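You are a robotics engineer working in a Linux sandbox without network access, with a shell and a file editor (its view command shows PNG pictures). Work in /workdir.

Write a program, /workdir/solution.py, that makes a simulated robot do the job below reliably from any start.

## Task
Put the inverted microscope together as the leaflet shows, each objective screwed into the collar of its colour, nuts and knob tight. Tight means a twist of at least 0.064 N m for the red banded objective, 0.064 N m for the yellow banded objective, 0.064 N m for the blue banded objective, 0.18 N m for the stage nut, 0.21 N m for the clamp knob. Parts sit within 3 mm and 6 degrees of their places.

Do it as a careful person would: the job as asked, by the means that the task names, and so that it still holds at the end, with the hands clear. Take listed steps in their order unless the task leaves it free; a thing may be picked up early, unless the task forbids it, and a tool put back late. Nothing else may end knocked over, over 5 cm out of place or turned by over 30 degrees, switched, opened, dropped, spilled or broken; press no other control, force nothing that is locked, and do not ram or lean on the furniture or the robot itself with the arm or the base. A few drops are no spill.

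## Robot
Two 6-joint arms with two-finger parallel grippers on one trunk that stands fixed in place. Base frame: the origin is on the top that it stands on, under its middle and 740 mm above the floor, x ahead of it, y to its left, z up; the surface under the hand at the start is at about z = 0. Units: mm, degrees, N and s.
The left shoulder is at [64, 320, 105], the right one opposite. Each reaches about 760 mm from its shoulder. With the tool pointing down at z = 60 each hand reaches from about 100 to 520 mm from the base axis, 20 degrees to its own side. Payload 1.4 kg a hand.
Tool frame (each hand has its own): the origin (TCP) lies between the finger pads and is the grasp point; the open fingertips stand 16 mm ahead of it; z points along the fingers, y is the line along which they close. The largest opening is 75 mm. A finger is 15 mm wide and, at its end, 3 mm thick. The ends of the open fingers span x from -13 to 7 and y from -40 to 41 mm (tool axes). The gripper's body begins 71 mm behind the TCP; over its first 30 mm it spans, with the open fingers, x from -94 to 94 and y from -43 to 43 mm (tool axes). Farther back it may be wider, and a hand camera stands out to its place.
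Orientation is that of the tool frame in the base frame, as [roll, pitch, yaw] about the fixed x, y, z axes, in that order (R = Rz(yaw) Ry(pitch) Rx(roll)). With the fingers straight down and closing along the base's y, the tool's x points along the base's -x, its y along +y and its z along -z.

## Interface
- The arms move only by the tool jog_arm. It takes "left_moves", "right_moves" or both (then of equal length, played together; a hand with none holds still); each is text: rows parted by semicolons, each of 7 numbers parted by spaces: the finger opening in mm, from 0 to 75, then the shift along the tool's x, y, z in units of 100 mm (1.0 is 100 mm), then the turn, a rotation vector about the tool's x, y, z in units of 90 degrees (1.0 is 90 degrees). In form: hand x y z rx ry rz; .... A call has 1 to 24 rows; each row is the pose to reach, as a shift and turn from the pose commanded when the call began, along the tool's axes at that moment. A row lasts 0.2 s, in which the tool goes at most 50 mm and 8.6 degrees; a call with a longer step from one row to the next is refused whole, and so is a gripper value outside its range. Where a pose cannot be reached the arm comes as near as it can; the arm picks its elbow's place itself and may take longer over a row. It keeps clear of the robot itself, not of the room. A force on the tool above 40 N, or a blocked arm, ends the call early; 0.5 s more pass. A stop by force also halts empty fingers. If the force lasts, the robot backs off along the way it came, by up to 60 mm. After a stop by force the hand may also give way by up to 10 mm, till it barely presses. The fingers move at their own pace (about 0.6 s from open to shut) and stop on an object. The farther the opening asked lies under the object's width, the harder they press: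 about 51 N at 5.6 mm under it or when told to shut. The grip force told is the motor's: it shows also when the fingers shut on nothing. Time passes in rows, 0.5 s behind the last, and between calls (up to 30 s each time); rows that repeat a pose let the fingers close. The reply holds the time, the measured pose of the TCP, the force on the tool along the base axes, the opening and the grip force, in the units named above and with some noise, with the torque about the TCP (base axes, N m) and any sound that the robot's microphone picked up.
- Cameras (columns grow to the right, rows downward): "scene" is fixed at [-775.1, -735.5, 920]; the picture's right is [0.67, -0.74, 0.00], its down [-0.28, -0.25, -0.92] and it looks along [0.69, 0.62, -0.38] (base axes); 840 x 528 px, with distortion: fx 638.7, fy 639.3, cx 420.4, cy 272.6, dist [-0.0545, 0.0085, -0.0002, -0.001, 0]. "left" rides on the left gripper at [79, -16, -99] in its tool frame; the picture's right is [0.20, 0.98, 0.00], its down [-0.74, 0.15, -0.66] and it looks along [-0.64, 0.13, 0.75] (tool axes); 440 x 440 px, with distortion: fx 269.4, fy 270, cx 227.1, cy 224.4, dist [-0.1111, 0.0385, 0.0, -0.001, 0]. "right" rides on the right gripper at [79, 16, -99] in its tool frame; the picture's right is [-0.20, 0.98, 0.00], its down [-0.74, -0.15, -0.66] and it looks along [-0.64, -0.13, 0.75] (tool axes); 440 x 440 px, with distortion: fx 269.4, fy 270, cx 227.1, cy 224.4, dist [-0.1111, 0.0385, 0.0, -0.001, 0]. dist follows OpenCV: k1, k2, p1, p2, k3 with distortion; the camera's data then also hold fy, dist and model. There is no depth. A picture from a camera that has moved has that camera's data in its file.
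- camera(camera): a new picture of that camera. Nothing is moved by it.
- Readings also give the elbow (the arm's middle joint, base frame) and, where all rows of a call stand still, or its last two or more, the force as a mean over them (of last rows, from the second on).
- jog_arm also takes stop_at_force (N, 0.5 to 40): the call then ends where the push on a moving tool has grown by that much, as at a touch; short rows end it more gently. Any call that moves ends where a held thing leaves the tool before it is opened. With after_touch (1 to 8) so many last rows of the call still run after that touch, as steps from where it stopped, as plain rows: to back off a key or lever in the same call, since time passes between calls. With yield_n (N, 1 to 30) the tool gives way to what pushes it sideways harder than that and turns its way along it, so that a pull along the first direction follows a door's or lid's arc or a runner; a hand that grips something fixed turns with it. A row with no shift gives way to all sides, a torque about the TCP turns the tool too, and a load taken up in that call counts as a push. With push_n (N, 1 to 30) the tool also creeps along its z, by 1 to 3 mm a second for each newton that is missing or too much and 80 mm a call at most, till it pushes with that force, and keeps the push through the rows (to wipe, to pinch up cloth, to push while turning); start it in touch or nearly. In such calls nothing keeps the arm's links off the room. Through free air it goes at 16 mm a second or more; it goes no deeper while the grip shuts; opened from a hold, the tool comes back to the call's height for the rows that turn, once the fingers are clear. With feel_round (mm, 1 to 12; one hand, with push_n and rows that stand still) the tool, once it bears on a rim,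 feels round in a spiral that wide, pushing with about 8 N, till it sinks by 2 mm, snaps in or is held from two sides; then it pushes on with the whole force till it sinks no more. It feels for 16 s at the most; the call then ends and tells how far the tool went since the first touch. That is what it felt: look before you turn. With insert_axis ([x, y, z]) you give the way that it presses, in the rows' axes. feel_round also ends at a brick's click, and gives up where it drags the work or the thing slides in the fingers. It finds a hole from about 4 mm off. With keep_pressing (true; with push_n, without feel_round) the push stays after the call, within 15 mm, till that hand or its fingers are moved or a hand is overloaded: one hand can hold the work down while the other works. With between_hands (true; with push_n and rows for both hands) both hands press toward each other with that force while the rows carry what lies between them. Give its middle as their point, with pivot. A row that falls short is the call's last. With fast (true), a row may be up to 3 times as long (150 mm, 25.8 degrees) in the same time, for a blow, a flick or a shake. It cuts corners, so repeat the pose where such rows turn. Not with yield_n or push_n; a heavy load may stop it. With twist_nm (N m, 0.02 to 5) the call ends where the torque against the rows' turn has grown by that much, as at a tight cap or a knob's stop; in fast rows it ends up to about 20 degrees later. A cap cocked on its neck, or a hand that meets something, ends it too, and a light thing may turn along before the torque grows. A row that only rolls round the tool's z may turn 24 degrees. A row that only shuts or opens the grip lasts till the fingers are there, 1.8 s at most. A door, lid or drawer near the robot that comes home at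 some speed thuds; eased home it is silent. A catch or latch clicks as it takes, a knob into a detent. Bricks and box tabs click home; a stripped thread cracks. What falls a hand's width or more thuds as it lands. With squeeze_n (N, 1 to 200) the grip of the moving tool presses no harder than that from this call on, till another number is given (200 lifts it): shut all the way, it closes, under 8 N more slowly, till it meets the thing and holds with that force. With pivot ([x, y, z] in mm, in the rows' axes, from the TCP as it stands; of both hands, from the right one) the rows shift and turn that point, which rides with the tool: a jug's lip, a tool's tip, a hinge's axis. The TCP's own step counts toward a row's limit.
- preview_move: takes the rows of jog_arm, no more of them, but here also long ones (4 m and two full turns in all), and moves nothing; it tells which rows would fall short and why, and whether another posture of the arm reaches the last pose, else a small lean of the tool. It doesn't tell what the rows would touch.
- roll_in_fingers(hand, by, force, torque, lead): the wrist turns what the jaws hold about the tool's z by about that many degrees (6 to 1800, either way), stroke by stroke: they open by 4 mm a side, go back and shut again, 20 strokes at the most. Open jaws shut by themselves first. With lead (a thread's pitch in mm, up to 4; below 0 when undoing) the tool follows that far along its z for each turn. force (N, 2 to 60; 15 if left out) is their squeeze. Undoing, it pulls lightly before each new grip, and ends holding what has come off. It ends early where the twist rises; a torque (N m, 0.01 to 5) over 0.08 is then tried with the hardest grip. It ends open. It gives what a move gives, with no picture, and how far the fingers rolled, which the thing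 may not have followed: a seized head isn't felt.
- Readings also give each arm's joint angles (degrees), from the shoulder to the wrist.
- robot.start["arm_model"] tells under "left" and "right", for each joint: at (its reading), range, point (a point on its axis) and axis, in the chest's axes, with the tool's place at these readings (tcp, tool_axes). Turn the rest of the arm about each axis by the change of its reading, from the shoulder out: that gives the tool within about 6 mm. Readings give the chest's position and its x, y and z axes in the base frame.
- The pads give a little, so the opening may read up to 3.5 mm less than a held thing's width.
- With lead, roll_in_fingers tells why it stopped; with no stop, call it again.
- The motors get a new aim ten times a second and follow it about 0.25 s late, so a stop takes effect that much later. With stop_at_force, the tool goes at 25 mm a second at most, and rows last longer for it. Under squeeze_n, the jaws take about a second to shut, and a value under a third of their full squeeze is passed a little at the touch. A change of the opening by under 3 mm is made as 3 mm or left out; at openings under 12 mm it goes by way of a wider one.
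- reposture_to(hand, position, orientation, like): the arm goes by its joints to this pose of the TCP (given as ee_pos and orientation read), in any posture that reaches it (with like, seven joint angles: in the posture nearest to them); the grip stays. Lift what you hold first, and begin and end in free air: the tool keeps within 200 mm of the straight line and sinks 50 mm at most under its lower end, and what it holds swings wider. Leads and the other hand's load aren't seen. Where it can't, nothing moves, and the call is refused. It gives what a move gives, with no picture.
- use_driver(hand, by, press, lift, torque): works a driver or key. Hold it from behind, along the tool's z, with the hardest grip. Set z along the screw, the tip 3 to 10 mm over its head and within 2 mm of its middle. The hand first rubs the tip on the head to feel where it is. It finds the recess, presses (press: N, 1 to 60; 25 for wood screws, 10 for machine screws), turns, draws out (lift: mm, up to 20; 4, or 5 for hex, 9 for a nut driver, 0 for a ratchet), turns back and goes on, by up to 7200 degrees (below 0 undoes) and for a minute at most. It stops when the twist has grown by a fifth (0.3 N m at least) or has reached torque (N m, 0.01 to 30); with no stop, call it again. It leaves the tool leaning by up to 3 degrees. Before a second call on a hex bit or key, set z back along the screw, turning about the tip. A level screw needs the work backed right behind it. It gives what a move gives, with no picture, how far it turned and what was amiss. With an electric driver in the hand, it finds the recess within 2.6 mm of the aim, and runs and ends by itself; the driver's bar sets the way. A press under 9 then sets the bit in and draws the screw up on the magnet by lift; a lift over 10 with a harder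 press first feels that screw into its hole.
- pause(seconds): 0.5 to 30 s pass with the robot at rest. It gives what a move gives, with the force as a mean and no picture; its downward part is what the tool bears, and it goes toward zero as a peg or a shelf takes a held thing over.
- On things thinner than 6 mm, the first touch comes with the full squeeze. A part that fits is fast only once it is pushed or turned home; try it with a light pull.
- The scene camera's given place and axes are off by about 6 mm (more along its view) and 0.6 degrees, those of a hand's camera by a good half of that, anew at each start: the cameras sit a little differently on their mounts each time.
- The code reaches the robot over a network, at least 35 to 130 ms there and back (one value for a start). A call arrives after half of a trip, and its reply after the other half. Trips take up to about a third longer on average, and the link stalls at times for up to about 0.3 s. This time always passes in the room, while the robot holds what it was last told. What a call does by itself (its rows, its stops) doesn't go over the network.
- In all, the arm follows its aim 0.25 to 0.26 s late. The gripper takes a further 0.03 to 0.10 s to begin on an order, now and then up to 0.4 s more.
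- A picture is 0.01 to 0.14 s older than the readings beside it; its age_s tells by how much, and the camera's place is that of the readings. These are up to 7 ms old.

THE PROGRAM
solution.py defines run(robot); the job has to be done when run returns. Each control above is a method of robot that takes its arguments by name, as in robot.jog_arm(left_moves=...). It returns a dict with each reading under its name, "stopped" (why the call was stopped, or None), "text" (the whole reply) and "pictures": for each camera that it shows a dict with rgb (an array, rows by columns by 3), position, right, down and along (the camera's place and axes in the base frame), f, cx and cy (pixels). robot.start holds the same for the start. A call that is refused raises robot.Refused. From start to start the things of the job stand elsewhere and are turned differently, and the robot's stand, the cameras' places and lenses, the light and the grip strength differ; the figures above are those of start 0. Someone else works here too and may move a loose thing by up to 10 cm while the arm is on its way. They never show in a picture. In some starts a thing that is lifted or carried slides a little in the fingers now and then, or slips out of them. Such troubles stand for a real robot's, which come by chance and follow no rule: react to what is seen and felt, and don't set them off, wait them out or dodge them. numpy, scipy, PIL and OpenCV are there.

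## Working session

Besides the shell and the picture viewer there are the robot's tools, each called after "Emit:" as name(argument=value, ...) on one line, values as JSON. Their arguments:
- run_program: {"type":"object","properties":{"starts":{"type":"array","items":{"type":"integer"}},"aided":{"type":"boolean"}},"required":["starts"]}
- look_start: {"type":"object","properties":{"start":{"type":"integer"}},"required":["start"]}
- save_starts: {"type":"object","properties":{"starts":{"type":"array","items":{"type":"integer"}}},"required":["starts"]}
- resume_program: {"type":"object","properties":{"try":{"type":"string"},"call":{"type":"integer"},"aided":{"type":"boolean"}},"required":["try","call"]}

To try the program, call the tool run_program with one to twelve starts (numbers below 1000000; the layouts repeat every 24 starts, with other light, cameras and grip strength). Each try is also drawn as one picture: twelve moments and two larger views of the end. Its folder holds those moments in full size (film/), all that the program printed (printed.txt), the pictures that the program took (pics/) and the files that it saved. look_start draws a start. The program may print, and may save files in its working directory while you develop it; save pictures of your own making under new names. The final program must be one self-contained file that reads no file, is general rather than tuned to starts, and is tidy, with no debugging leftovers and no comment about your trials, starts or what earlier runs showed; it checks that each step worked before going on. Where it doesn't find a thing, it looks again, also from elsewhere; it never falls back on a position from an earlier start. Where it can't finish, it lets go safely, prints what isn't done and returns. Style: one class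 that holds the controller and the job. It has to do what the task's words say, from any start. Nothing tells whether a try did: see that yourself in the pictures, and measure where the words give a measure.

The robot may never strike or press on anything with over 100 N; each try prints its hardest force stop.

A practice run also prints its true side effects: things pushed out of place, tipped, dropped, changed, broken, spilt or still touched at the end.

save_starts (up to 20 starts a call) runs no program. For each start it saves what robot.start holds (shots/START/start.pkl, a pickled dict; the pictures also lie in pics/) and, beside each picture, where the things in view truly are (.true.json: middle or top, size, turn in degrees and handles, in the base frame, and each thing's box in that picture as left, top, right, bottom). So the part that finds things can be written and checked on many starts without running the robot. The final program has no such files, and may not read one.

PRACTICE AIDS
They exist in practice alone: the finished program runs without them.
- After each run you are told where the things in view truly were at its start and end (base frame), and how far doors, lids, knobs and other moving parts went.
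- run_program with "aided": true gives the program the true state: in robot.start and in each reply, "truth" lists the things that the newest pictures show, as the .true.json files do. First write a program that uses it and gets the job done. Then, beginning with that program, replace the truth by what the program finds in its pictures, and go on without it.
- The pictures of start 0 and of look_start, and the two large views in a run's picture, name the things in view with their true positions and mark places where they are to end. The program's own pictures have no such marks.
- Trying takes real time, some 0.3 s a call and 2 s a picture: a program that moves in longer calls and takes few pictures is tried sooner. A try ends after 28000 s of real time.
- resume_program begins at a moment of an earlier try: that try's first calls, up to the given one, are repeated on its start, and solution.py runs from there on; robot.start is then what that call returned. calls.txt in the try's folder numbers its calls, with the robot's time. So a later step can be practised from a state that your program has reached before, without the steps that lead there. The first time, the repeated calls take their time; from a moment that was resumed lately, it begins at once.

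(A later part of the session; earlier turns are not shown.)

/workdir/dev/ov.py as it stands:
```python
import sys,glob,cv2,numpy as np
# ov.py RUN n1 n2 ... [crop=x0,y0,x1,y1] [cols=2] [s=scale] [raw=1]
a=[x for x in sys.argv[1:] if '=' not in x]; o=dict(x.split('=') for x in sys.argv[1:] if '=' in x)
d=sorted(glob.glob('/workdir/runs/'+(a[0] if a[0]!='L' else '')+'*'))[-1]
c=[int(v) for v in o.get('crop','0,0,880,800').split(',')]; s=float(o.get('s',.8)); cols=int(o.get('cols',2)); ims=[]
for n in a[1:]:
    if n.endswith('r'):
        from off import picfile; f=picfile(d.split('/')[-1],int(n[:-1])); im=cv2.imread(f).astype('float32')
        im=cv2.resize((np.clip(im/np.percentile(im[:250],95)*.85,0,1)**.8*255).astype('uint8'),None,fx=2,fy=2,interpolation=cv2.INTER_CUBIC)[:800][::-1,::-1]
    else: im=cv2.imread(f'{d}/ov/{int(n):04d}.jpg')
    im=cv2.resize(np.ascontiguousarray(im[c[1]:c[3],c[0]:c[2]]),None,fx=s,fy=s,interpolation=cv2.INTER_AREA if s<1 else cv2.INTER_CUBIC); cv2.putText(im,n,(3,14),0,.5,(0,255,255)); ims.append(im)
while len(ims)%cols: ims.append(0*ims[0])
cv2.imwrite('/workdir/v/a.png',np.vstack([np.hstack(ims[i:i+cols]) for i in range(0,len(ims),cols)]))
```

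```bash
cd /workdir/dev; python3 ov.py 051_start66 787 806 810 810r s=1.0 cols=4 crop=200,250,700,750; for d in ../runs/05[01]_start*; do echo "$d $(sed -n '/CK eyecup 1 brought/,$p' $d/log.txt | grep -E 'inspected' | awk '{print $NF}' | tr '\n' ' ') | $(sed -n '/CK eyecup 1 brought/,$p' $d/log.txt | grep -E ' seen|inspected' | grep -B1 inspected | grep ' seen' | sed -E 's/.*seen \[ *([-0-9.]+) +([-0-9.]+) +([-0-9.]+) +([-0-9.]+) +([-0-9.]+).*/z\3 t\4,\5;/' | tr '\n' ' ')"; done
```

```text
../runs/050_start44 0.85 0.88  | z-0.23 t0.01,-0.04; z-0.05 t-0.58,-0.17; 
../runs/050_start45 0.82 0.86  | z-0.35 t0.37,-0.11; z-0.48 t0.16,-0.2; 
../runs/050_start46 0.88 0.86  | z-0.78 t-0.12,-0.32; z-0.32 t0.37,0.33; 
../runs/050_start47 0.89 0.88  | z0.96 t-0.05,-4.48; z-0.28 t0.05,-0.25; 
../runs/050_start59 0.82 0.85  | z-0.2 t0.17,0.45; z0.99 t-3.72,-3.12; 
../runs/050_start61 0.86 0.88  | z0.16 t-0.3,-0.54; z-0.24 t0.1,0.16; 
../runs/050_start70 0.88 0.87  | z-0.15 t-0.11,0.02; z0.48 t-0.3,-0.2; 
../runs/050_start74 0.84 0.84  | z-0.3 t0.41,0.04; z-1.56 t-1.38,-2.41; 
../runs/050_start75 0.86 0.84  | z-0.56 t0.11,0.19; z-0.02 t0.14,-0.4; 
../runs/050_start76 0.86 0.86  | z0.42 t0.92,-1.59; z-0.17 t-0.1,-0.19; 
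../runs/050_start77 0.88 0.87  | z-0.28 t-0.32,0.49; z-0.04 t-0.27,0.84; 
../runs/050_start78 0.88 0.88  | z0.95 t0.03,-4.26; z1.21 t-0.05,0.28; 
../runs/051_start62 0.87 0.88  | z-0.04 t0.02,-0.06; z-0.28 t-0.,-0.; 
../runs/051_start63  | 
../runs/051_start64 0.91 0.87  | z-0. t1.28,1.43; z1.49 t0.2,-4.81; 
../runs/051_start65 0.86 0.89  | z-0.12 t0.11,-0.22; z1.47 t0.04,-4.65; 
../runs/051_start66 0.82 0.54  | z-0.04 t0.15,-0.13; z1.5 t1.98,-6.07; 
../runs/051_start72 0.84 0.85  | z0.47 t-1.89,-1.98; z0.6 t0.65,0.61; 
../runs/051_start73  | 
../runs/051_start79 0.84 0.81  | z-0.4 t0.45,0.3; z3.04 t-9.07,-1.15; 
../runs/051_start80 0.82 0.87  | z0.26 t0.31,-0.17; z-0.32 t0.22,0.39; 
../runs/051_start81  | 
../runs/051_start82 0.86 0.87  | z1.21 t-0.07,0.68; z-0.07 t-0.77,-0.34; 
../runs/051_start84 0.83 0.88  | z0.47 t-0.96,-2.6; z-0.76 t-0.2,-0.65; 
```

View /workdir/v/a.png

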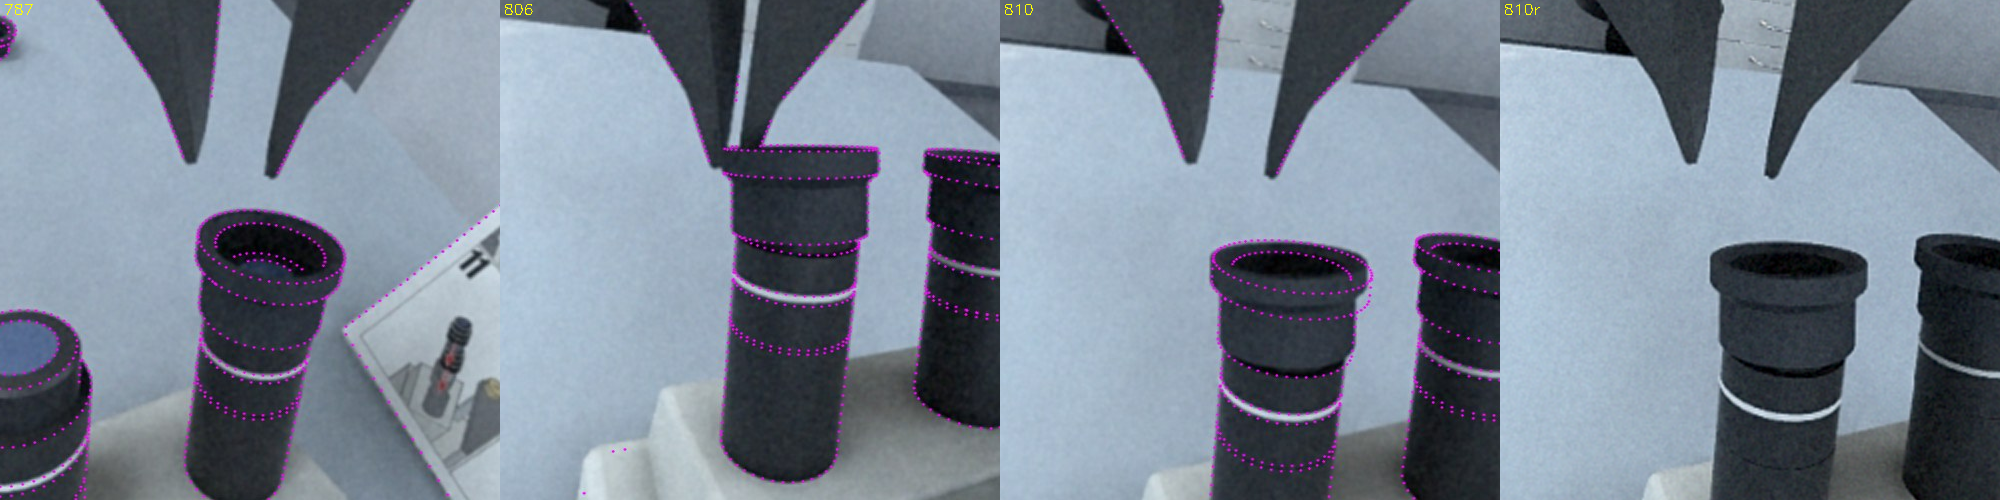

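```bash
cd /workdir; wc -l src/*.py; grep -n "def \|^[A-Z_]* *=" src/*.py | head -220
```

```text
   572 src/a_head.py
   667 src/b_see.py
   261 src/c_move.py
   499 src/d_job.py
  1999 total
src/a_head.py:21:def pose(place=(0, 0, 0), turn=(0, 0, 0)):
src/a_head.py:31:def spin(axis, angle):
src/a_head.py:35:def shift(axis, length):
src/a_head.py:39:def twist(six):
src/a_head.py:43:def untwist(frame):
src/a_head.py:48:def inverse(frame):
src/a_head.py:52:def carry(frame, points):
src/a_head.py:57:def norm(vectors):
src/a_head.py:61:def unit(vectors):
src/a_head.py:65:def screws(frame):
src/a_head.py:71:def grid(*ranges):
src/a_head.py:79:COLOURS = np.array([
src/a_head.py:93:SOFT = 'no sharp edge'
src/a_head.py:96:def lathe(*profile, frame=np.eye(4), solid=True):
src/a_head.py:106:def corners(x0, x1, y, z):
src/a_head.py:110:def band(first, second, material, edges=''):
src/a_head.py:117:def block(x0, x1, y, z0, z1, material, edges='abc', hole=None, solid=True):
src/a_head.py:129:def merged(*pieces):
src/a_head.py:135:def model(*pieces):
src/a_head.py:146:def moved(body, frame):
src/a_head.py:148:    def turned(rows, offset=0):
src/a_head.py:158:def edge_points(body, eye, density):
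src/a_head.py:181:def hits(body, eye, rays):
src/a_head.py:206:TUBES = [pose((-138.9, y, 121.5), -25 * Y) for y in (32, -32)]
src/a_head.py:207:STUDS = [(-67.5, 62), (67.5, -62)]
src/a_head.py:208:LAMP_RING = shift(X, -112.5)
src/a_head.py:209:COLLARS = {RED: spin(Z, 180) @ shift(X, 28), YELLOW: spin(Z, 60) @ shift(X, 28), BLUE: spin(Z, -60) @ shift(X, 28)}
src/a_head.py:212:def stand_model():
src/a_head.py:233:def finger_model(side):
src/a_head.py:235:    def ring(z, far, thick):
src/a_head.py:244:def objective_model(height, colour):
src/a_head.py:250:def nut_model(radius, height, material):
src/a_head.py:257:def leaflet_model():
src/a_head.py:267:FINGERS = [finger_model(1), finger_model(-1)]
src/a_head.py:268:PALM = model(block(-94, 8, 70, -110, -62, BLACK, ''), band(corners(-94, 8, 70, -62), corners(-94, 8, 0, -62), BLACK))
src/a_head.py:269:MODELS = {
src/a_head.py:318:JOINTS = [((0, 0, 0), Z), ((20, 0, 105), Y), ((0, 0, 264), Y), ((-60, 0, 245), Y), ((0, 0, 74), -X), ((0, 0, 0), Z)]
src/a_head.py:319:TOOL = pose((44, 0, 165.9))
src/a_head.py:320:LIMITS = np.array([(-140, 140), (-86, 116), (5, 172), (-86, 86), (-85, 85), (-115, 115)])
src/a_head.py:321:MIDDLE = np.array([0, 20, 90, 60, 0, 0])
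src/a_head.py:326:LINKS = slice(0, 42)
src/a_head.py:328:ARM_SPREAD = np.r_[
src/a_head.py:334:FOOT_SPREAD = {'left': (0, 0, 3, 1, 1, 0), 'right': (22, 4, 3, 1, 1, 3)}
src/a_head.py:337:def chain(base, joints, errors=np.zeros(len(ARM_SPREAD))):
src/a_head.py:350:def solve(base, tool):
src/a_head.py:370:def finger_balls():
src/a_head.py:380:FINGER_BALLS = finger_balls()
src/a_head.py:381:PALM_BALLS = np.array([(x, y, -84, 21) for x in (-74, -44, -12) for y in (-26, 0, 26)]
src/a_head.py:385:LINK_BALLS = np.array([(0, 0, 0, 25, 50), (0, 0, 0, 65, 45)] + [(1, 0, 0, z, 42) for z in range(0, 265, 44)]
src/a_head.py:387:TRUNK = np.array([(0, 0, z, 55) for z in range(0, 500, 40)], float)
src/a_head.py:388:FOOT_PLATE = np.array([(0, 70, 0, 45), (0, -70, 0, 45)], float)
src/a_head.py:391:def hand_balls(gap, camera):
src/a_head.py:396:def cover(body, frame):
src/a_head.py:402:def link_balls(frames):
src/a_head.py:406:def between(points, radii, balls):
src/a_head.py:415:def project(view, points):
src/a_head.py:426:def rays_of(view, pixels):
src/a_head.py:431:def in_picture(view, pixels):
src/a_head.py:435:def sample(image, pixels):
src/a_head.py:440:def cast(scene, rays):
src/a_head.py:454:def subset(record, keep):
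src/a_head.py:458:def thinned(edges, count):
src/a_head.py:462:def slack_for(body):
src/a_head.py:467:def trace(view, scene, subjects, spacing=4., aside=2., framed=True):
src/a_head.py:487:def colour_steps(edges):
src/a_head.py:494:def elbow_room(edges):
src/a_head.py:507:def measure(view, edges, pixel, reach, room=None):
src/a_head.py:525:def hues(image):
src/a_head.py:531:def likeness(view, slack):
src/a_head.py:556:def rate(view, edges, frames, slack):
src/a_head.py:562:    def read(layer, where):
src/b_see.py:5:STOCK = {kind: 2 if kind in ('stage nut', 'eyepiece', 'eyecup') else 1 for kind in MODELS}
src/b_see.py:7:PERIOD = {'stand': 360, 'leaflet': 360, 'nosepiece': 360, 'lamp arm': 360, 'stage plate': 180, 'lamp pillar': 180}
src/b_see.py:10:def job_step(name, kind, host, seat, depth, twist=0., lead=1., rest=0., hover=16.):
src/b_see.py:19:def table_step(kind, spot):
src/b_see.py:24:RISE = 66
src/b_see.py:25:STEPS = [
src/b_see.py:45:def grip_at(tip, width, turns=ROUND, ahead=0., aside=0., handicap=0, skew=0, cant=0, slack=16, squeeze=200, squash=0):
src/b_see.py:57:GRIPS = {
src/b_see.py:75:PITCHES = np.array([0, 7, 14, 21, 28, 35, 40, 45, 50])
src/b_see.py:77:PAD = shift(Z, 10)
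src/b_see.py:80:LEAN = {'stand': .02, 'lamp pillar': .12, 'lamp arm': .7}
src/b_see.py:82:SEAT_PLAY = {'nosepiece': (.2, .2, 0, .1, .1, 1.2), 'stage plate': (.25, .25, .1, .05, .05, .2),
src/b_see.py:85:UNDERSHOOT = {'lamp arm': 1, 'clamp knob': .6, 'light filter': .6}
src/b_see.py:87:WIDE = (7, 6, 5, 4, 3, 2, 2)
src/b_see.py:91:LEVELS = (0, 50, 120)
src/b_see.py:95:POSTURES = {kind: Record(part=kind, rest=np.eye(4), nearer=None) for kind in MODELS}
src/b_see.py:97:LOOK_ALIKE = {}
src/b_see.py:100:def add_posture(kind, part, rest, nearer):
src/b_see.py:104:def on_its_side(part, along, height, width, slant=0., roll=0, ends=(), **softness):
src/b_see.py:124:def upside_down(part, height, width, **softness):
src/b_see.py:154:def grip_poses(style, pitches):
src/b_see.py:162:def idle_turn(kind, offset):
src/b_see.py:171:    def __init__(self, robot):
src/b_see.py:187:    def new_slots(self, spread):
src/b_see.py:194:    def new_arm(self, name):
src/b_see.py:204:    def read_pose(reply, name):
src/b_see.py:209:    def camera_pose(picture):
src/b_see.py:213:    def note(self, reply):
src/b_see.py:218:    def tool(self, arm, state=None):
src/b_see.py:223:    def camera(self, arm, state=None):
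src/b_see.py:227:    def place_of(self, thing, state=None):
src/b_see.py:237:    def centre_of(self, thing, state=None):
src/b_see.py:240:    def is_arm(self, carrier):
src/b_see.py:243:    def put(self, thing, frame, spread, carrier=None, axes=None):
src/b_see.py:250:    def ancestry(self, thing):
src/b_see.py:256:    def motions(self, state):
src/b_see.py:270:    def known(self, part=None):
src/b_see.py:276:    def picture(self, arm):
src/b_see.py:304:    def on_level(camera, rays, height):
src/b_see.py:309:    def in_work_area(self, points):
src/b_see.py:313:    def scene(self, arm, state):
src/b_see.py:320:    def index_of(self, thing):
src/b_see.py:323:    def match(self, view, things, reaches=(3, 2.5, 2, 2), fingers=False, guess=None):
src/b_see.py:369:    def believe(self, fit):
src/b_see.py:372:    def search(self, view, kind, tilt, level):
src/b_see.py:413:    def distance_to(self, things, points):
src/b_see.py:429:    def calibrate_mount(self, view):
src/b_see.py:438:    def appraise(self, view, thing, state):
src/b_see.py:445:    def hunt(self, view, edges, about, cov, count, slack):
src/b_see.py:454:    def home_in(self, view, thing, frame, seen):
src/b_see.py:466:    def try_out(self, view, thing, frame, seen):
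src/b_see.py:473:    def scan(self, view, kinds, tilt=0):
src/b_see.py:478:        def missing(kind):
src/b_see.py:501:    def loosen(self, thing, spread, axes):
src/b_see.py:506:    def track(self, view, thing, axes, spread, loosen=True):
src/b_see.py:508:        def quality(fit):
src/b_see.py:511:        def merit(fit):
src/b_see.py:514:        def likeliest(count, scale):
src/b_see.py:540:    def look(self, arm, released=None, spread=None):
src/b_see.py:587:    def reconsider(self, view, thing, kind, turn=0):
src/b_see.py:589:        def trial(posture, rough):
src/b_see.py:603:    def check_slide(self, view, thing):
src/b_see.py:621:    def forget(self, thing):
src/b_see.py:640:    def camera_cov(self, arm):
src/b_see.py:645:    def fit_scene(self, view, things):
src/b_see.py:647:        def score(fit):
src/c_move.py:4:    def joints_for(self, arm, tools):
src/c_move.py:11:    def reading_for(self, arm, tools):
src/c_move.py:14:    def jog(self, arm, reads, hold=0, **options):
src/c_move.py:36:    def shun(arm, trouble):
src/c_move.py:41:    def check_load(self, arm):
src/c_move.py:49:    def follow(self, arm, tools, pace=1., hold=2, **options):
src/c_move.py:59:    def slide(self, arm, goal, pace=.5, **options):
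src/c_move.py:66:    def creep(self, arm, goal):
src/c_move.py:71:    def back_off(self, arm, length):
src/c_move.py:77:    def set_fingers(self, arm, opening, squeeze=200):
src/c_move.py:81:    def room(self, arm, joints, gap, things, floor, held=None):
src/c_move.py:98:    def free_room(self, arm, joints):
src/c_move.py:115:    def route(self, arm, ends, margin):
src/c_move.py:153:    def travel(self, arm, goal):
src/c_move.py:168:    def lookout(arm, heading, reach, height, pitch, turn=0):
src/c_move.py:173:    def park(self, arm):
src/c_move.py:178:    def give_way_to(self, arm):
src/c_move.py:183:    def sight(self, arm, cameras, points, hidden=False):
src/c_move.py:196:    def vantage(self, arm, points, weights):
src/c_move.py:214:    def doubt(self, arm, tool, thing=None):
src/c_move.py:225:    def explore(self):
src/c_move.py:237:    def survey(self):
src/d_job.py:4:    def strain(self, arm, tools, axis, rise, gap, things, daring=0):
src/d_job.py:18:    def others(self, *things):
src/d_job.py:21:    def plan(self, thing, start, seat, clear=RISE, without=(), daring=0):
src/d_job.py:43:    def plan_strokes(self, thing):
src/d_job.py:56:    def plan_tipping(self, thing, start):
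src/d_job.py:69:    def free_spots(self, thing, arm):
src/d_job.py:81:    def confirm(self, arm, thing, kind):
src/d_job.py:91:    def reach_for(self, thing, plan):
src/d_job.py:115:    def pad_offset(self, thing, plan):
src/d_job.py:119:    def take(self, thing, plan):
src/d_job.py:139:    def seat_of(self, step):
src/d_job.py:142:    def miss(self, thing, step):
src/d_job.py:147:    def hand_for(self, arm, step, height, plan=None):
src/d_job.py:153:    def line_up(self, arm, step):
src/d_job.py:160:    def insert(self, arm, step):
src/d_job.py:181:    def press_home(self, arm, step, aside, idle):
src/d_job.py:206:    def place(self, thing, step, plan):
src/d_job.py:223:    def settle(self, thing, step, height, turn=0):
src/d_job.py:231:    def let_go(self, arm, width, rise):
src/d_job.py:236:    def inspect(self, arm, thing, step, height, least_merit=.3):
src/d_job.py:264:    def seek_in_seat(self, step):
src/d_job.py:276:    def sits(self, thing, step, height):
src/d_job.py:282:    def allow_play(self):
src/d_job.py:288:    def screw(self, thing, step):
src/d_job.py:300:        def sweep(begin, end, drop, **options):
src/d_job.py:345:    def move_aside(self, thing, planner, limit=np.inf, daring=0):
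src/d_job.py:362:    def make_room(self, thing):
src/d_job.py:364:        def onward(other):
src/d_job.py:378:    def relay(self, thing, planner):
src/d_job.py:397:    def stand_up(self, thing):
src/d_job.py:408:    def fit(self, step):
src/d_job.py:410:        def candidates():
src/d_job.py:439:    def set_down(self, arm):
src/d_job.py:457:    def recover(self):
src/d_job.py:470:    def persist(self, action, *arguments, tries=14):
src/d_job.py:483:    def withdraw(self):
src/d_job.py:487:    def assemble(self):
src/d_job.py:498:def run(robot):
```

```bash
cd /workdir; cat src/d_job.py
```

```text
    # ------------------------------------------------------------ choosing grips

    def strain(self, arm, tools, axis, rise, gap, things, daring=0):
        """How awkward each of some hand poses is, with its approach along an axis; infinite where impossible.

        The margins round things are cut by `daring`.
        """
        poses = shift(axis, np.array([0, .3, 1]) * rise) @ tools[..., None, :, :]
        joints, spare = self.joints_for(arm, poses)
        spare, room = spare.min(-1), np.zeros(poses.shape[:-2])
        if (spare > 2).any():
            room[spare > 2] = self.room(arm, joints[spare > 2], gap, things, -8).min(-1) + daring
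        room = np.minimum(room.min(-1), room[..., -1] - 6)
        cost = 40 / np.clip(spare, 2, 20) + 40 / np.clip(room, 1, 10) + abs(joints[..., 0, 4:]) @ [1 / 10, 1 / 30]
        return np.where(room > 1.2, cost + 12 * (arm.name == 'right'), np.inf)

    def others(self, *things):
        return [other for other in self.known() if not any(other is thing for thing in things)]

    def plan(self, thing, start, seat, clear=RISE, without=(), daring=0):
        """The best arm and grip to take a part from one pose to another. The cost is infinite if there is none.

        The right arm reaches the stand only at a stretch, where it is too soft for close fits.
        """
        others, period, top = self.others(thing, *without), PERIOD.get(thing.kind), 2 * MODELS[thing.kind].centre[2]
        seats = seat @ spin(Z, np.arange(0, 360, period or 15))
        plans = []
        for arm in self.arms:
            stretch = 25 * (arm.name == 'right' and seat[2, 3] > 40)
            for style in GRIPS[thing.kind]:
                grips, skew, rise = grip_poses(style, PITCHES), spin(Z, style.skew), max(RISE, top + 15 - style.tip)
                taking = self.strain(arm, start @ skew @ grips, start[:3, 2], rise, style.gap, others, daring)
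                tools = seats @ grips[:, :None if period else 1, None]
                giving = self.strain(arm, tools, seat[:3, 2], clear, min(style.width + 10, 75), others)
                cost = taking[..., None] + giving + PITCHES[:, None, None] / 7 + style.handicap + stretch
                pitch, turn, which = np.unravel_index(cost.argmin(), cost.shape)
                plans.append(Record(cost=cost.min(), arm=arm, style=style, grip=skew @ grips[pitch, turn], gap=style.gap,
                                    rise=rise, pitch=PITCHES[pitch],
                                    seated=inverse(seat) @ tools[pitch, turn if period else 0, which]))
        return min(plans, key=lambda plan: plan.cost)

    def plan_strokes(self, thing):
        """The arm and grip for turning a screwed part, and the longest stroke that they allow."""
        style, plans = GRIPS[thing.kind][0], []
        grips, gap = grip_poses(style, PITCHES), style.width + 10
        for arm in self.arms:
            strain = self.strain(arm, self.place_of(thing) @ grips, Z, 25, gap, self.others(thing))
            sweeps = np.maximum.accumulate([np.roll(strain, k, -1) for k in range(15)], 0)
            cost = sweeps + (400 / (np.arange(15) - .9).clip(.1))[:, None, None] + PITCHES[:, None] / 7
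            count, pitch, turn = np.unravel_index(cost.argmin(), cost.shape)
            plans.append(Record(cost=cost.min(), arm=arm, style=style, grip=grips[pitch, turn], gap=gap, rise=25,
                                pitch=PITCHES[pitch], stroke=15 * count))
        return min(plans, key=lambda plan: plan.cost)

    def plan_tipping(self, thing, start):
        """The arm and grip for a fallen part that lean halfway toward where it is to be tipped."""
        style, pitches, posture = GRIPS[thing.kind][0], np.array([50, 45, -35, -40]), POSTURES[thing.kind]
        grips, plans = grip_poses(style, pitches), []
        from_top = (inverse(posture.rest) @ grips)[..., 2, 2] < 0
        for arm in self.arms:
            cost = self.strain(arm, start @ grips, Z, RISE, style.gap, self.others(thing))
            cost[~from_top & (posture.nearer == thing.part)] = np.inf
            pitch, turn = np.unravel_index(cost.argmin(), cost.shape)
            plans.append(Record(cost=cost.min(), arm=arm, style=style, grip=grips[pitch, turn], gap=style.gap, rise=RISE,
                                pitch=pitches[pitch]))
        return min(plans, key=lambda plan: plan.cost)

    def free_spots(self, thing, arm):
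        """Poses for a part on free table in front of an arm, the roomiest first."""
        body, first = MODELS[thing.kind], -80 if arm.name == 'left' else -10
        heading, reach, turn = self.random.uniform((first, 200, 0), (80, 480, 360), (4000, 3)).T
        spots = arm.base @ spin(Z, heading) @ shift(X, reach) @ spin(Z, turn) @ pose(-body.centre * [1, 1, 0])
        points = carry(spots, cover(body, np.eye(4))[:, :3])
        room = np.minimum.reduce([self.distance_to(self.others(thing), points), norm(points[..., :2]) - 110,
                                  norm((points - arm.base[:3, 3])[..., :2]) - 130]).min(1)
        return spots[np.argsort(-room)[:(room > 25).sum()]]

    # ------------------------------------------------------------ picking up

    def confirm(self, arm, thing, kind):
        """Look at a thing again, and give it up if it is not where and how it was."""
        before = self.place_of(thing)
        merit = self.look(arm).merit.get(id(thing), .5)
        if merit < (.45 - thing.lenience if thing.carrier is None else .25) and thing.frame is not None and thing.trust < 2:
            self.forget(thing)
        change = untwist(inverse(before) @ self.place_of(thing))
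        if thing.kind != kind or norm(change[:3]) > 12 or norm(change[3:]) > 10:
            raise RuntimeError(f'the {kind} has been moved')

    def reach_for(self, thing, plan):
        """Put the open fingers round a part."""
        arm, kind = plan.arm, thing.kind
        self.give_way_to(arm)
        for count in range(9):
            if self.doubt(arm, self.place_of(thing) @ plan.grip, thing) < max(4, 2 * count - 2):
                break
            points = np.array([self.place_of(other)[:3, 3] for other in self.known()])
            self.vantage(arm, points, np.exp(-norm(points - self.place_of(thing)[:3, 3]) / 150))
        else:
            raise RuntimeError(f'the {arm.name} camera finds nothing to go by')
        arm.opening = plan.gap
        self.travel(arm, self.place_of(thing) @ shift(Z, plan.rise) @ plan.grip)
        arm.entry, arm.way_out = self.tool(arm), self.place_of(thing)[:3, 2]
        for height in (2, 0, 0):
            if height or norm(self.pad_offset(thing, plan)[:3]) > 1.6:
                if height:
                    self.confirm(arm, thing, kind)
                arm.aim = arm.read
                if self.slide(arm, self.place_of(thing) @ shift(Z, height) @ plan.grip, stop_at_force=15):
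                    raise RuntimeError(f'the fingers met something beside the {thing.kind}')
                if height:
                    self.confirm(arm, thing, kind)

    def pad_offset(self, thing, plan):
        """From the pads to where they should be on a part."""
        return untwist(inverse(self.tool(plan.arm) @ PAD) @ self.place_of(thing) @ plan.grip @ PAD)

    def take(self, thing, plan):
        arm, style = plan.arm, plan.style
        self.log('plan', thing.kind, arm.name, 'cost', plan.cost, 'pitch', plan.pitch, 'width', style.width, 'skew', style.skew, self.joints_for(arm, self.place_of(thing) @ plan.grip)[0].round())
        self.reach_for(thing, plan)
        self.set_fingers(arm, 0, style.squeeze)
        offset = self.pad_offset(thing, plan)
        self.log('gripped', arm.gap, style.width, offset, self.robot.last[arm.name + '_gripper_force'])
        if not -5 - style.squash < arm.gap - style.width < 3:
            self.set_fingers(arm, plan.gap)
            raise RuntimeError(f'the fingers missed the {thing.kind}')
        in_hand = PAD @ twist(offset * [1, 0, 1, 0, 1, 0]) @ inverse(plan.grip @ PAD) @ spin(Z, style.skew)
        self.put(thing, in_hand, (2, .3, .6, .7, 1.5, .7), arm, PAD @ spin(Y, plan.pitch))
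        arm.held, arm.width, arm.least_gap, thing.trust = thing, style.width, style.width - 6 - style.squash, 0
        self.back_off(arm, plan.rise)
        self.look(arm)
        thing.trust, thing.proven = 2, True
        self.log('in hand', self.pad_offset(thing, plan), arm.gap, arm.force)

    # ------------------------------------------------------------ putting on

    def seat_of(self, step):
        return self.place_of(self.fitted[step.host]) @ step.seat if step.host else step.seat

    def miss(self, thing, step):
        """A part's offset from its seat, leaving out turns that make no difference."""
        offset = inverse(self.seat_of(step)) @ self.place_of(thing)
        return untwist(offset @ spin(Z, -idle_turn(thing.kind, offset)))

    def hand_for(self, arm, step, height, plan=None):
        """The pose of a hand that holds its part at some height over the seat."""
        seat, in_hand = self.seat_of(step), inverse(self.tool(arm)) @ self.place_of(arm.held)
        offset = plan.seated @ in_hand if plan else inverse(seat) @ self.place_of(arm.held)
        return seat @ pose(height * Z, idle_turn(step.kind, offset) * Z) @ step.tilt @ inverse(in_hand)

    def line_up(self, arm, step):
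        """Bring a held part right over its seat, and look at both."""
        self.slide(arm, self.hand_for(arm, step, step.depth + 7), stop_at_force=15)
        self.look(arm)
        arm.aim = arm.aim @ twist(untwist(inverse(arm.aim) @ arm.read) / 2)
        self.log('lined', self.miss(arm.held, step))

    def insert(self, arm, step):
        """Lower a held part into its seat. Where it bears on a rim, lift it and try a little to the side."""
        thing = arm.held
        for attempt in range(14):
            self.line_up(arm, step)
            if norm(self.miss(thing, step)[:2]) > 8:
                continue
            seat = self.seat_of(step)
            depthwise = unit(np.cross(np.cross(seat[:3, 2], (self.place_of(thing) - self.camera(arm))[:3, 3]), seat[:3, 2]))
            aside = seat[:3, :3] @ spin(Z, 137.5 * attempt)[:3, 0] * np.sqrt(max(attempt - 1, 0)) * .7
            aside = pose(aside + depthwise * (.6 * aside @ depthwise - UNDERSHOOT.get(thing.kind, 0)))
            self.slide(arm, aside @ self.hand_for(arm, step, step.depth + 2.5), .06, hold=1)
            self.log('  above', self.miss(thing, step), arm.force)
            arm.aim, idle = arm.read, arm.force
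            self.creep(arm, aside @ self.hand_for(arm, step, step.depth - 4))
            self.log('pecked', aside[:3, 3], self.miss(thing, step), arm.force)
            if self.miss(thing, step)[2] < step.depth - 1.8 and self.press_home(arm, step, aside, idle):
                return
            self.back_off(arm, step.depth + 7 - self.miss(thing, step)[2])
        raise RuntimeError(f'the {step.name} does not find its seat')

    def press_home(self, arm, step, aside, idle):
        """Push a part that has entered its seat on in short steps, until it is seen to be down.

        The hand gives way to side forces, and nothing that is wedged is forced.
        The long pillar, once it is well in, is left to slide home by its weight.
        """
        thing, axis = arm.held, self.seat_of(step)[:3, 2]
        for _ in range(int(step.depth / 3) + 8):
            push = (arm.force - idle) @ axis
            side = arm.force - idle - push * axis
            give = pose(unit(side) * np.clip(.3 * (norm(side) - 2), 0, 2.5))
            if self.miss(thing, step)[2] < step.rest + .5 or push > 9:
                merit, miss = self.look(arm).merit.get(id(thing), .5), self.miss(thing, step)
                self.log('seen', self.miss(thing, step))
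                if merit < .3 or norm(miss[:2]) > 6 or step.depth > 15 and miss[2] > step.depth - 8:
                    break
                allowed = np.interp(push, (9, 22), (1.7, np.clip((step.depth - step.rest) / 2, 1.7, 3)))
                if miss[2] < step.rest + allowed or step.kind == 'lamp pillar':
                    return True
                if push > 25 or norm(miss[3:5]) > 4 and step.kind != 'eyecup':
                    break
            self.creep(arm, give @ aside @ self.hand_for(arm, step, max(self.miss(thing, step)[2] - 5, step.rest - 2)))
            self.log('pressed', self.miss(thing, step), arm.force - idle, untwist(inverse(arm.read) @ arm.aim))
        return False

    def place(self, thing, step, plan):
        """Carry a held part to its seat or to a spot on the table, and let go of it there."""
        arm = plan.arm
        self.travel(arm, self.hand_for(arm, step, step.clear, plan))
        self.look(arm)
        arm.aim, arm.entry, arm.way_out = arm.read, self.tool(arm), self.seat_of(step)[:3, 2]
        self.log('CK', step.name, 'brought')
        if step.host:
            self.insert(arm, step)
        else:
            self.line_up(arm, step)
            self.slide(arm, self.hand_for(arm, step, -2.5), .06, stop_at_force=15)
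        self.settle(thing, step, step.rest, self.miss(thing, step)[5])
        arm.held = None
        self.let_go(arm, arm.width, max(step.clear, 25))
        self.inspect(arm, thing, step, step.rest)

    def settle(self, thing, step, height, turn=0):
        """Take a part to rest in its seat, and allow for all under it having shifted."""
        seated, lean = step.seat @ pose(height * Z, turn * Z), LEAN.get(thing.kind, .25)
        self.put(thing, seated, (.25, .25, 1.2, lean, lean, 1.5) if step.host else ON_TABLE, self.fitted.get(step.host))
        for link in self.ancestry(thing.carrier):
            lean = LEAN.get(link.kind, .1) / 2
            self.loosen(link, (.15, .15, .3 * (link.carrier is not None), lean, lean, .1 + lean), link.frame)

    def let_go(self, arm, width, rise):
        self.slide(arm, self.tool(arm), hold=0)
        self.set_fingers(arm, width + 10)
        self.back_off(arm, rise)

    def inspect(self, arm, thing, step, height, least_merit=.3):
        """Look whether a part that was let go rests in its seat or nearby.

        In doubt it is looked at from elsewhere too, and the clearest sight of it decides.
        """
        marks, sights = carry(self.seat_of(step), MODELS[thing.kind].centre * [[1, 1, 1], [1, 1, 2]]), []
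        for attempt in range(3):
            if attempt:
                self.vantage(arm, marks, [1, 1])
                self.settle(thing, step, height)
            for spread in ((0, 0, max(3, step.depth / 5), 0, 0, 1) if step.host else (3, 3, 0, 0, 0, 3), (4, 4, 4, 4, 4, 2)):
                merit = self.look(arm, thing, spread).merit.get(id(thing), 0)
                if merit > .45 or thing.frame is None:
                    break
            self.log('inspected', thing.frame is not None and self.miss(thing, step), merit)
            if thing.frame is not None:
                if merit > .45 and (not step.host or self.sits(thing, step, height)):
                    return
                sights.append((merit, thing.frame @ twist(self.state[thing.slots])))
        merit, frame = max(sights, key=lambda sight: sight[0], default=(0, None))
        if merit < least_merit and not thing.tight:
            self.forget(thing)
            thing.fell = True
            raise RuntimeError(f'the {step.name} has left its seat')
        self.put(thing, frame, (1, 1, 1, .5, .5, 1.5), thing.carrier)
        if step.host and not self.sits(thing, step, height):
            raise RuntimeError(f'the {step.name} does not sit well')

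    def seek_in_seat(self, step):
        """Look whether a part that was lost right over its seat has dropped into it."""
        arm, seat = self.arms[0], self.seat_of(step)
        for thing in self.things:
            lost = thing.part == step.kind and thing.frame is None and thing.last is not None
            if lost and norm((thing.last - seat[:3, 3])[:2]) < 50:
                thing.kind, thing.last, thing.proven = thing.part, None, False
                self.settle(thing, step, step.rest)
                self.give_way_to(arm)
                self.vantage(arm, carry(seat, [MODELS[thing.kind].centre]), [1])
                self.inspect(arm, thing, step, step.rest, .46)

    def sits(self, thing, step, height):
        miss = self.miss(thing, step)
        return norm(miss[:2]) < 2.5 and miss[2] < max(height + 2.2, 3.2 * bool(step.twist)) and norm(miss[3:]) < 5.5

    # ------------------------------------------------------------ screwing

    def allow_play(self):
        """Allow for the part that a screw bears on, and those under it, having been dragged along."""
        bearer = [thing for thing in self.fitted.values() if thing.kind in SEAT_PLAY][-1]
        for link in self.ancestry(bearer)[:-1]:
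            self.loosen(link, SEAT_PLAY[link.kind], link.frame)

    def screw(self, thing, step):
        """Turn a part home, stroke by stroke, until the wrist measures well over the torque that makes it tight."""
        plan = self.plan_strokes(thing)
        self.log('strokes', plan.arm.name, plan.cost, 'pitch', plan.pitch, 'stroke', plan.stroke)
        if not np.isfinite(plan.cost):
            raise RuntimeError(f'there is no room to turn the {step.name}')
        arm, width = plan.arm, plan.style.width
        self.allow_play()
        self.reach_for(thing, plan)
        height = self.miss(thing, step)[2]
        start = spin(Z, idle_turn(step.kind, inverse(self.seat_of(step)) @ self.place_of(thing))) @ plan.grip

        def sweep(begin, end, drop, **options):
            turns = np.linspace(begin, end, 3 + int(abs(end - begin) / 6))
            way = self.reading_for(arm, self.seat_of(step) @ shift(Z, height - drop) @ spin(Z, -turns) @ start)
            stopped = self.follow(arm, np.array([arm.aim, *way[1:]]), **options)
            offset = inverse(self.seat_of(step)) @ self.tool(arm) @ inverse(start)
            return stopped, (60 - idle_turn(step.kind, offset)) % 360 - 60

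        enough = step.twist + .15
        for count in range(int(600 * step.rest / step.lead / plan.stroke) + 5):
            arm.opening, far = width - 4, height > 1.2 + step.lead * plan.stroke / 360
            stopped, turned = sweep(0, plan.stroke - 12, 1, pace=2 if far else 1.2, hold=0, fast=bool(far),
                                    twist_nm=.6 * step.twist + (.15 if far else .05))
            self.log('stroke', count, round(turned), height, (inverse(self.seat_of(step)) @ self.tool(arm) @ inverse(start))[:3, 3], arm.force, arm.torque[2], arm.gap)
            if arm.gap < width - 3.3:
                raise RuntimeError(f'the fingers missed the {step.name}')
            if stopped:
                arm.opening, nudge, torques = 0, 1.2 + 14 * step.twist, [0]
                for angle in np.arange(turned, min(turned + 11 * nudge, plan.stroke), nudge):
                    turned = sweep(angle, angle + nudge, 0, hold=2)[1]
                    torques = [torques[-1], arm.torque[2]]
                    self.log('   tighten', turned, arm.torque)
                    torque = (sum(torques) + min(torques)) / 3
                    if torque > enough:
                        print(f'The {step.name} is tight: the wrist reads {torque:.2f} N m.')
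                        self.log('CK', step.name, 'tight')
                        self.let_go(arm, width, 25)
                        self.allow_play()
                        thing.tight = True
                        return self.inspect(arm, thing, step, 0)
                enough = max(enough - .02 * (not far), step.twist + .08)
            drop = min(step.lead * turned / 360, max(height, 0))
            height -= drop
            thing.frame = thing.frame @ shift(Z, -drop)
            arm.opening = width + 10
            sweep(turned, 0, 0, pace=2.4, hold=1, fast=True)
            if count % 3 == 2:
                self.loosen(thing, (0, 0, 1, 0, 0, 0), thing.frame)
                self.allow_play()
                self.look(arm)
                arm.aim, height = arm.read, self.miss(thing, step)[2]
                self.log('  seen', self.miss(thing, step))
        raise RuntimeError(f'the {step.name} does not come tight')

    # ------------------------------------------------------------ the whole job

    def move_aside(self, thing, planner, limit=np.inf, daring=0):
        """Move a part to the free spot from which a planner finds it easiest to go on, if that costs less than a limit.

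        For a part that takes daring to get at, any free spot will do.
        """
        here, spots = self.place_of(thing), self.free_spots(thing, self.arms[0])[:180:3]
        onward = np.array([min(planner(spot).cost, 200 if daring else np.inf) for spot in spots])
        plans = {i: self.plan(thing, here, spots[i], daring=daring) for i in np.argsort(onward)[:36] if onward[i] < limit - 10}
        best = min(plans, key=lambda i: plans[i].cost + 2 * onward[i] + norm((spots[i] - here)[:3, 3]) / 40, default=None)
        if best is None or plans[best].cost >= limit:
            return False
        self.log('relay', thing.kind, untwist(spots[best]), limit, onward[best])
        self.take(thing, plans[best])
        self.place(thing, table_step(thing.kind, spots[best]), plans[best])
        self.log('CK', thing.kind, 'relayed')
        return True

    def make_room(self, thing):
        """Move aside a loose neighbour that is in the way of a part's grips. Tells whether there was one."""
        def onward(other):
            return lambda start: self.plan(other, start, start) if norm((start - here)[:3, 3]) > 150 else Record(cost=np.inf)

        here = self.place_of(thing)
        loose = [other for other in self.others(thing) if other.carrier is None and other.kind in GRIPS]
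        plan = self.plan(thing, here, here, without=loose)
        if np.isinf(plan.cost):
            return False
        near = [other for other in loose if norm((self.place_of(other) - here)[:3, 3]) < 250]
        alone = [other for other in near if np.isfinite(self.plan(thing, here, here, without=[other]).cost)]
        tool = (here @ plan.grip)[None]
        jointly = [other for other in near if np.isinf(self.strain(plan.arm, tool, Z, plan.rise, plan.gap, [other]))]
        return any(self.move_aside(other, onward(other)) for other in alone + jointly)

    def relay(self, thing, planner):
        """The plan that a planner makes for a part. If that is awkward, the part or its neighbours are first moved."""
        kind = thing.kind
        for _ in range(4):
            plan = planner(self.place_of(thing))
            if plan.cost > 60 and self.move_aside(thing, planner, plan.cost):
                plan = planner(self.place_of(thing))
            if thing.kind != kind:
                raise RuntimeError(f'the {kind} has tipped over')
            if np.isfinite(plan.cost):
                return plan
            here = self.place_of(thing)
            if np.isinf(self.plan(thing, here, here).cost) and not self.make_room(thing):
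                if not any(self.move_aside(thing, planner, daring=daring) for daring in (2, 4.5, 11)):
                    break
        if thing.trust < 1:
            self.forget(thing)
        raise RuntimeError(f'there is no grip for the {thing.kind}')

    def stand_up(self, thing):
        """Tip a fallen part by a quarter turn toward upright, and put it on the table again."""
        plan = self.relay(thing, lambda start: self.plan_tipping(thing, start))
        self.take(thing, plan)
        part = inverse(self.tool(plan.arm)) @ self.place_of(thing) @ POSTURES[thing.kind].rest
        thing.kind = POSTURES[thing.kind].nearer
        frames = part @ spin(Z, [0] if thing.kind == thing.part else np.arange(360)) @ inverse(POSTURES[thing.kind].rest)
        self.put(thing, frames[frames[:, 2, 2].argmin()], (1, .3, 1, .7, 2, .7), plan.arm, PAD)
        self.set_down(plan.arm)
        self.log('CK', thing.kind, 'tipped')

    def fit(self, step):
        """Do one step of the leaflet, going on from wherever its part is now."""
        def candidates():
            return [thing for thing in self.known(step.kind) if not any(thing is done for done in self.fitted.values())]

        if self.known('stand'):
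            self.seek_in_seat(step)
        for count in range(25):
            settled = all(thing.frame is not None for thing in self.things) and any(thing.trust > 0 for thing in candidates())
            if candidates() and self.known('stand') and (settled or count > 4):
                break
            for thing in self.things:
                if thing.frame is None and count > 5 and not thing.fell:
                    self.forget(thing)
                    thing.fell = True
            self.explore()
        if not candidates():
            raise RuntimeError(f'the {step.name} cannot be found')
        thing = max(candidates(), key=lambda thing: (thing.carrier is not None, thing.trust, thing.kind == thing.part))
        while thing.kind != thing.part:
            self.stand_up(thing)
        if not (thing.tight or self.sits(thing, step, step.rest)):
            plan = self.relay(thing, lambda start: self.plan(thing, start, self.seat_of(step), step.clear))
            self.take(thing, plan)
            self.place(thing, step, plan)
        if step.twist:
            self.log('CK', step.name, 'on thread')
            self.screw(thing, step)
        self.fitted[step.name] = thing
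        self.log('CK', step.name, 'done')

    def set_down(self, arm):
        """Put a held part on a near and roomy spot that its grip allows, as level as it allows."""
        thing, others = arm.held, self.others(arm.held)
        spots, grip = self.free_spots(thing, arm)[:600], inverse(self.place_of(thing)) @ self.tool(arm)
        crowding = 800 / self.distance_to(others, carry(spots, cover(MODELS[thing.kind], np.eye(4))[:, :3])).min(1)
        for angle in sorted(range(-60, 61, 5), key=abs):
            step, tilt = table_step(thing.kind, None), pose(turn=angle * grip[:3, 1])
            step.tilt = shift(Z, max(0, -cover(MODELS[thing.kind], tilt)[:, 2].min())) @ tilt
            tools = spots @ step.tilt @ grip
            cost = self.strain(arm, tools, Z, RISE, arm.width + 10, others)
            if np.isfinite(cost).any():
                room = self.room(arm, self.joints_for(arm, tools)[0], arm.width + 10, others, -99).min(-1)
                cost += 200 / np.clip(room, 1, 40)
                step.seat = spots[np.argmin(cost + crowding + norm(tools[:, :3, 3] - self.tool(arm)[:3, 3]) / 30)]
                self.log('set down', angle, cost.min())
                return self.place(thing, step, Record(arm=arm, seated=grip))
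        raise RuntimeError(f'there is no place to put the {thing.kind} down')

    def recover(self):
        """Get both hands empty and into free air."""
        self.note(self.robot.pause(seconds=1))
        for arm in self.arms:
            arm.aim = arm.read
            self.check_load(arm)
            if not arm.held and not arm.parked:
                self.set_fingers(arm, max(arm.opening, arm.gap + 10 * (arm.opening < arm.gap)))
            if arm.way_out is not None:
                self.back_off(arm, (45 if arm.held else 10) + max((arm.entry - self.tool(arm))[:3, 3] @ arm.way_out, 10))
            if arm.held:
                self.set_down(arm)

    def persist(self, action, *arguments, tries=14):
        """Do something, recovering from mishaps between tries. Tells whether it was done."""
        for attempt in range(tries):
            try:
                if attempt:
                    self.recover()
                action(*arguments)
                return True
            except (RuntimeError, ValueError, self.robot.Refused) as trouble:
                self.log('CK', 'TROUBLE', trouble)
                print(f'Trouble: {trouble}.')
        return False

    def withdraw(self):
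        for arm in self.arms:
            self.park(arm)

    def assemble(self):
        if self.fitted or self.persist(self.survey):
            for step in STEPS:
                if step.name not in self.fitted and not self.persist(self.fit, step):
                    break
        self.persist(self.recover, tries=2)
        self.persist(self.withdraw)
        undone = [step.name for step in STEPS if step.name not in self.fitted]
        print('Not done: ' + ', '.join(undone) + '.' if undone else 'The microscope is put together.')


def run(robot):
    Assembler(robot).assemble()
```

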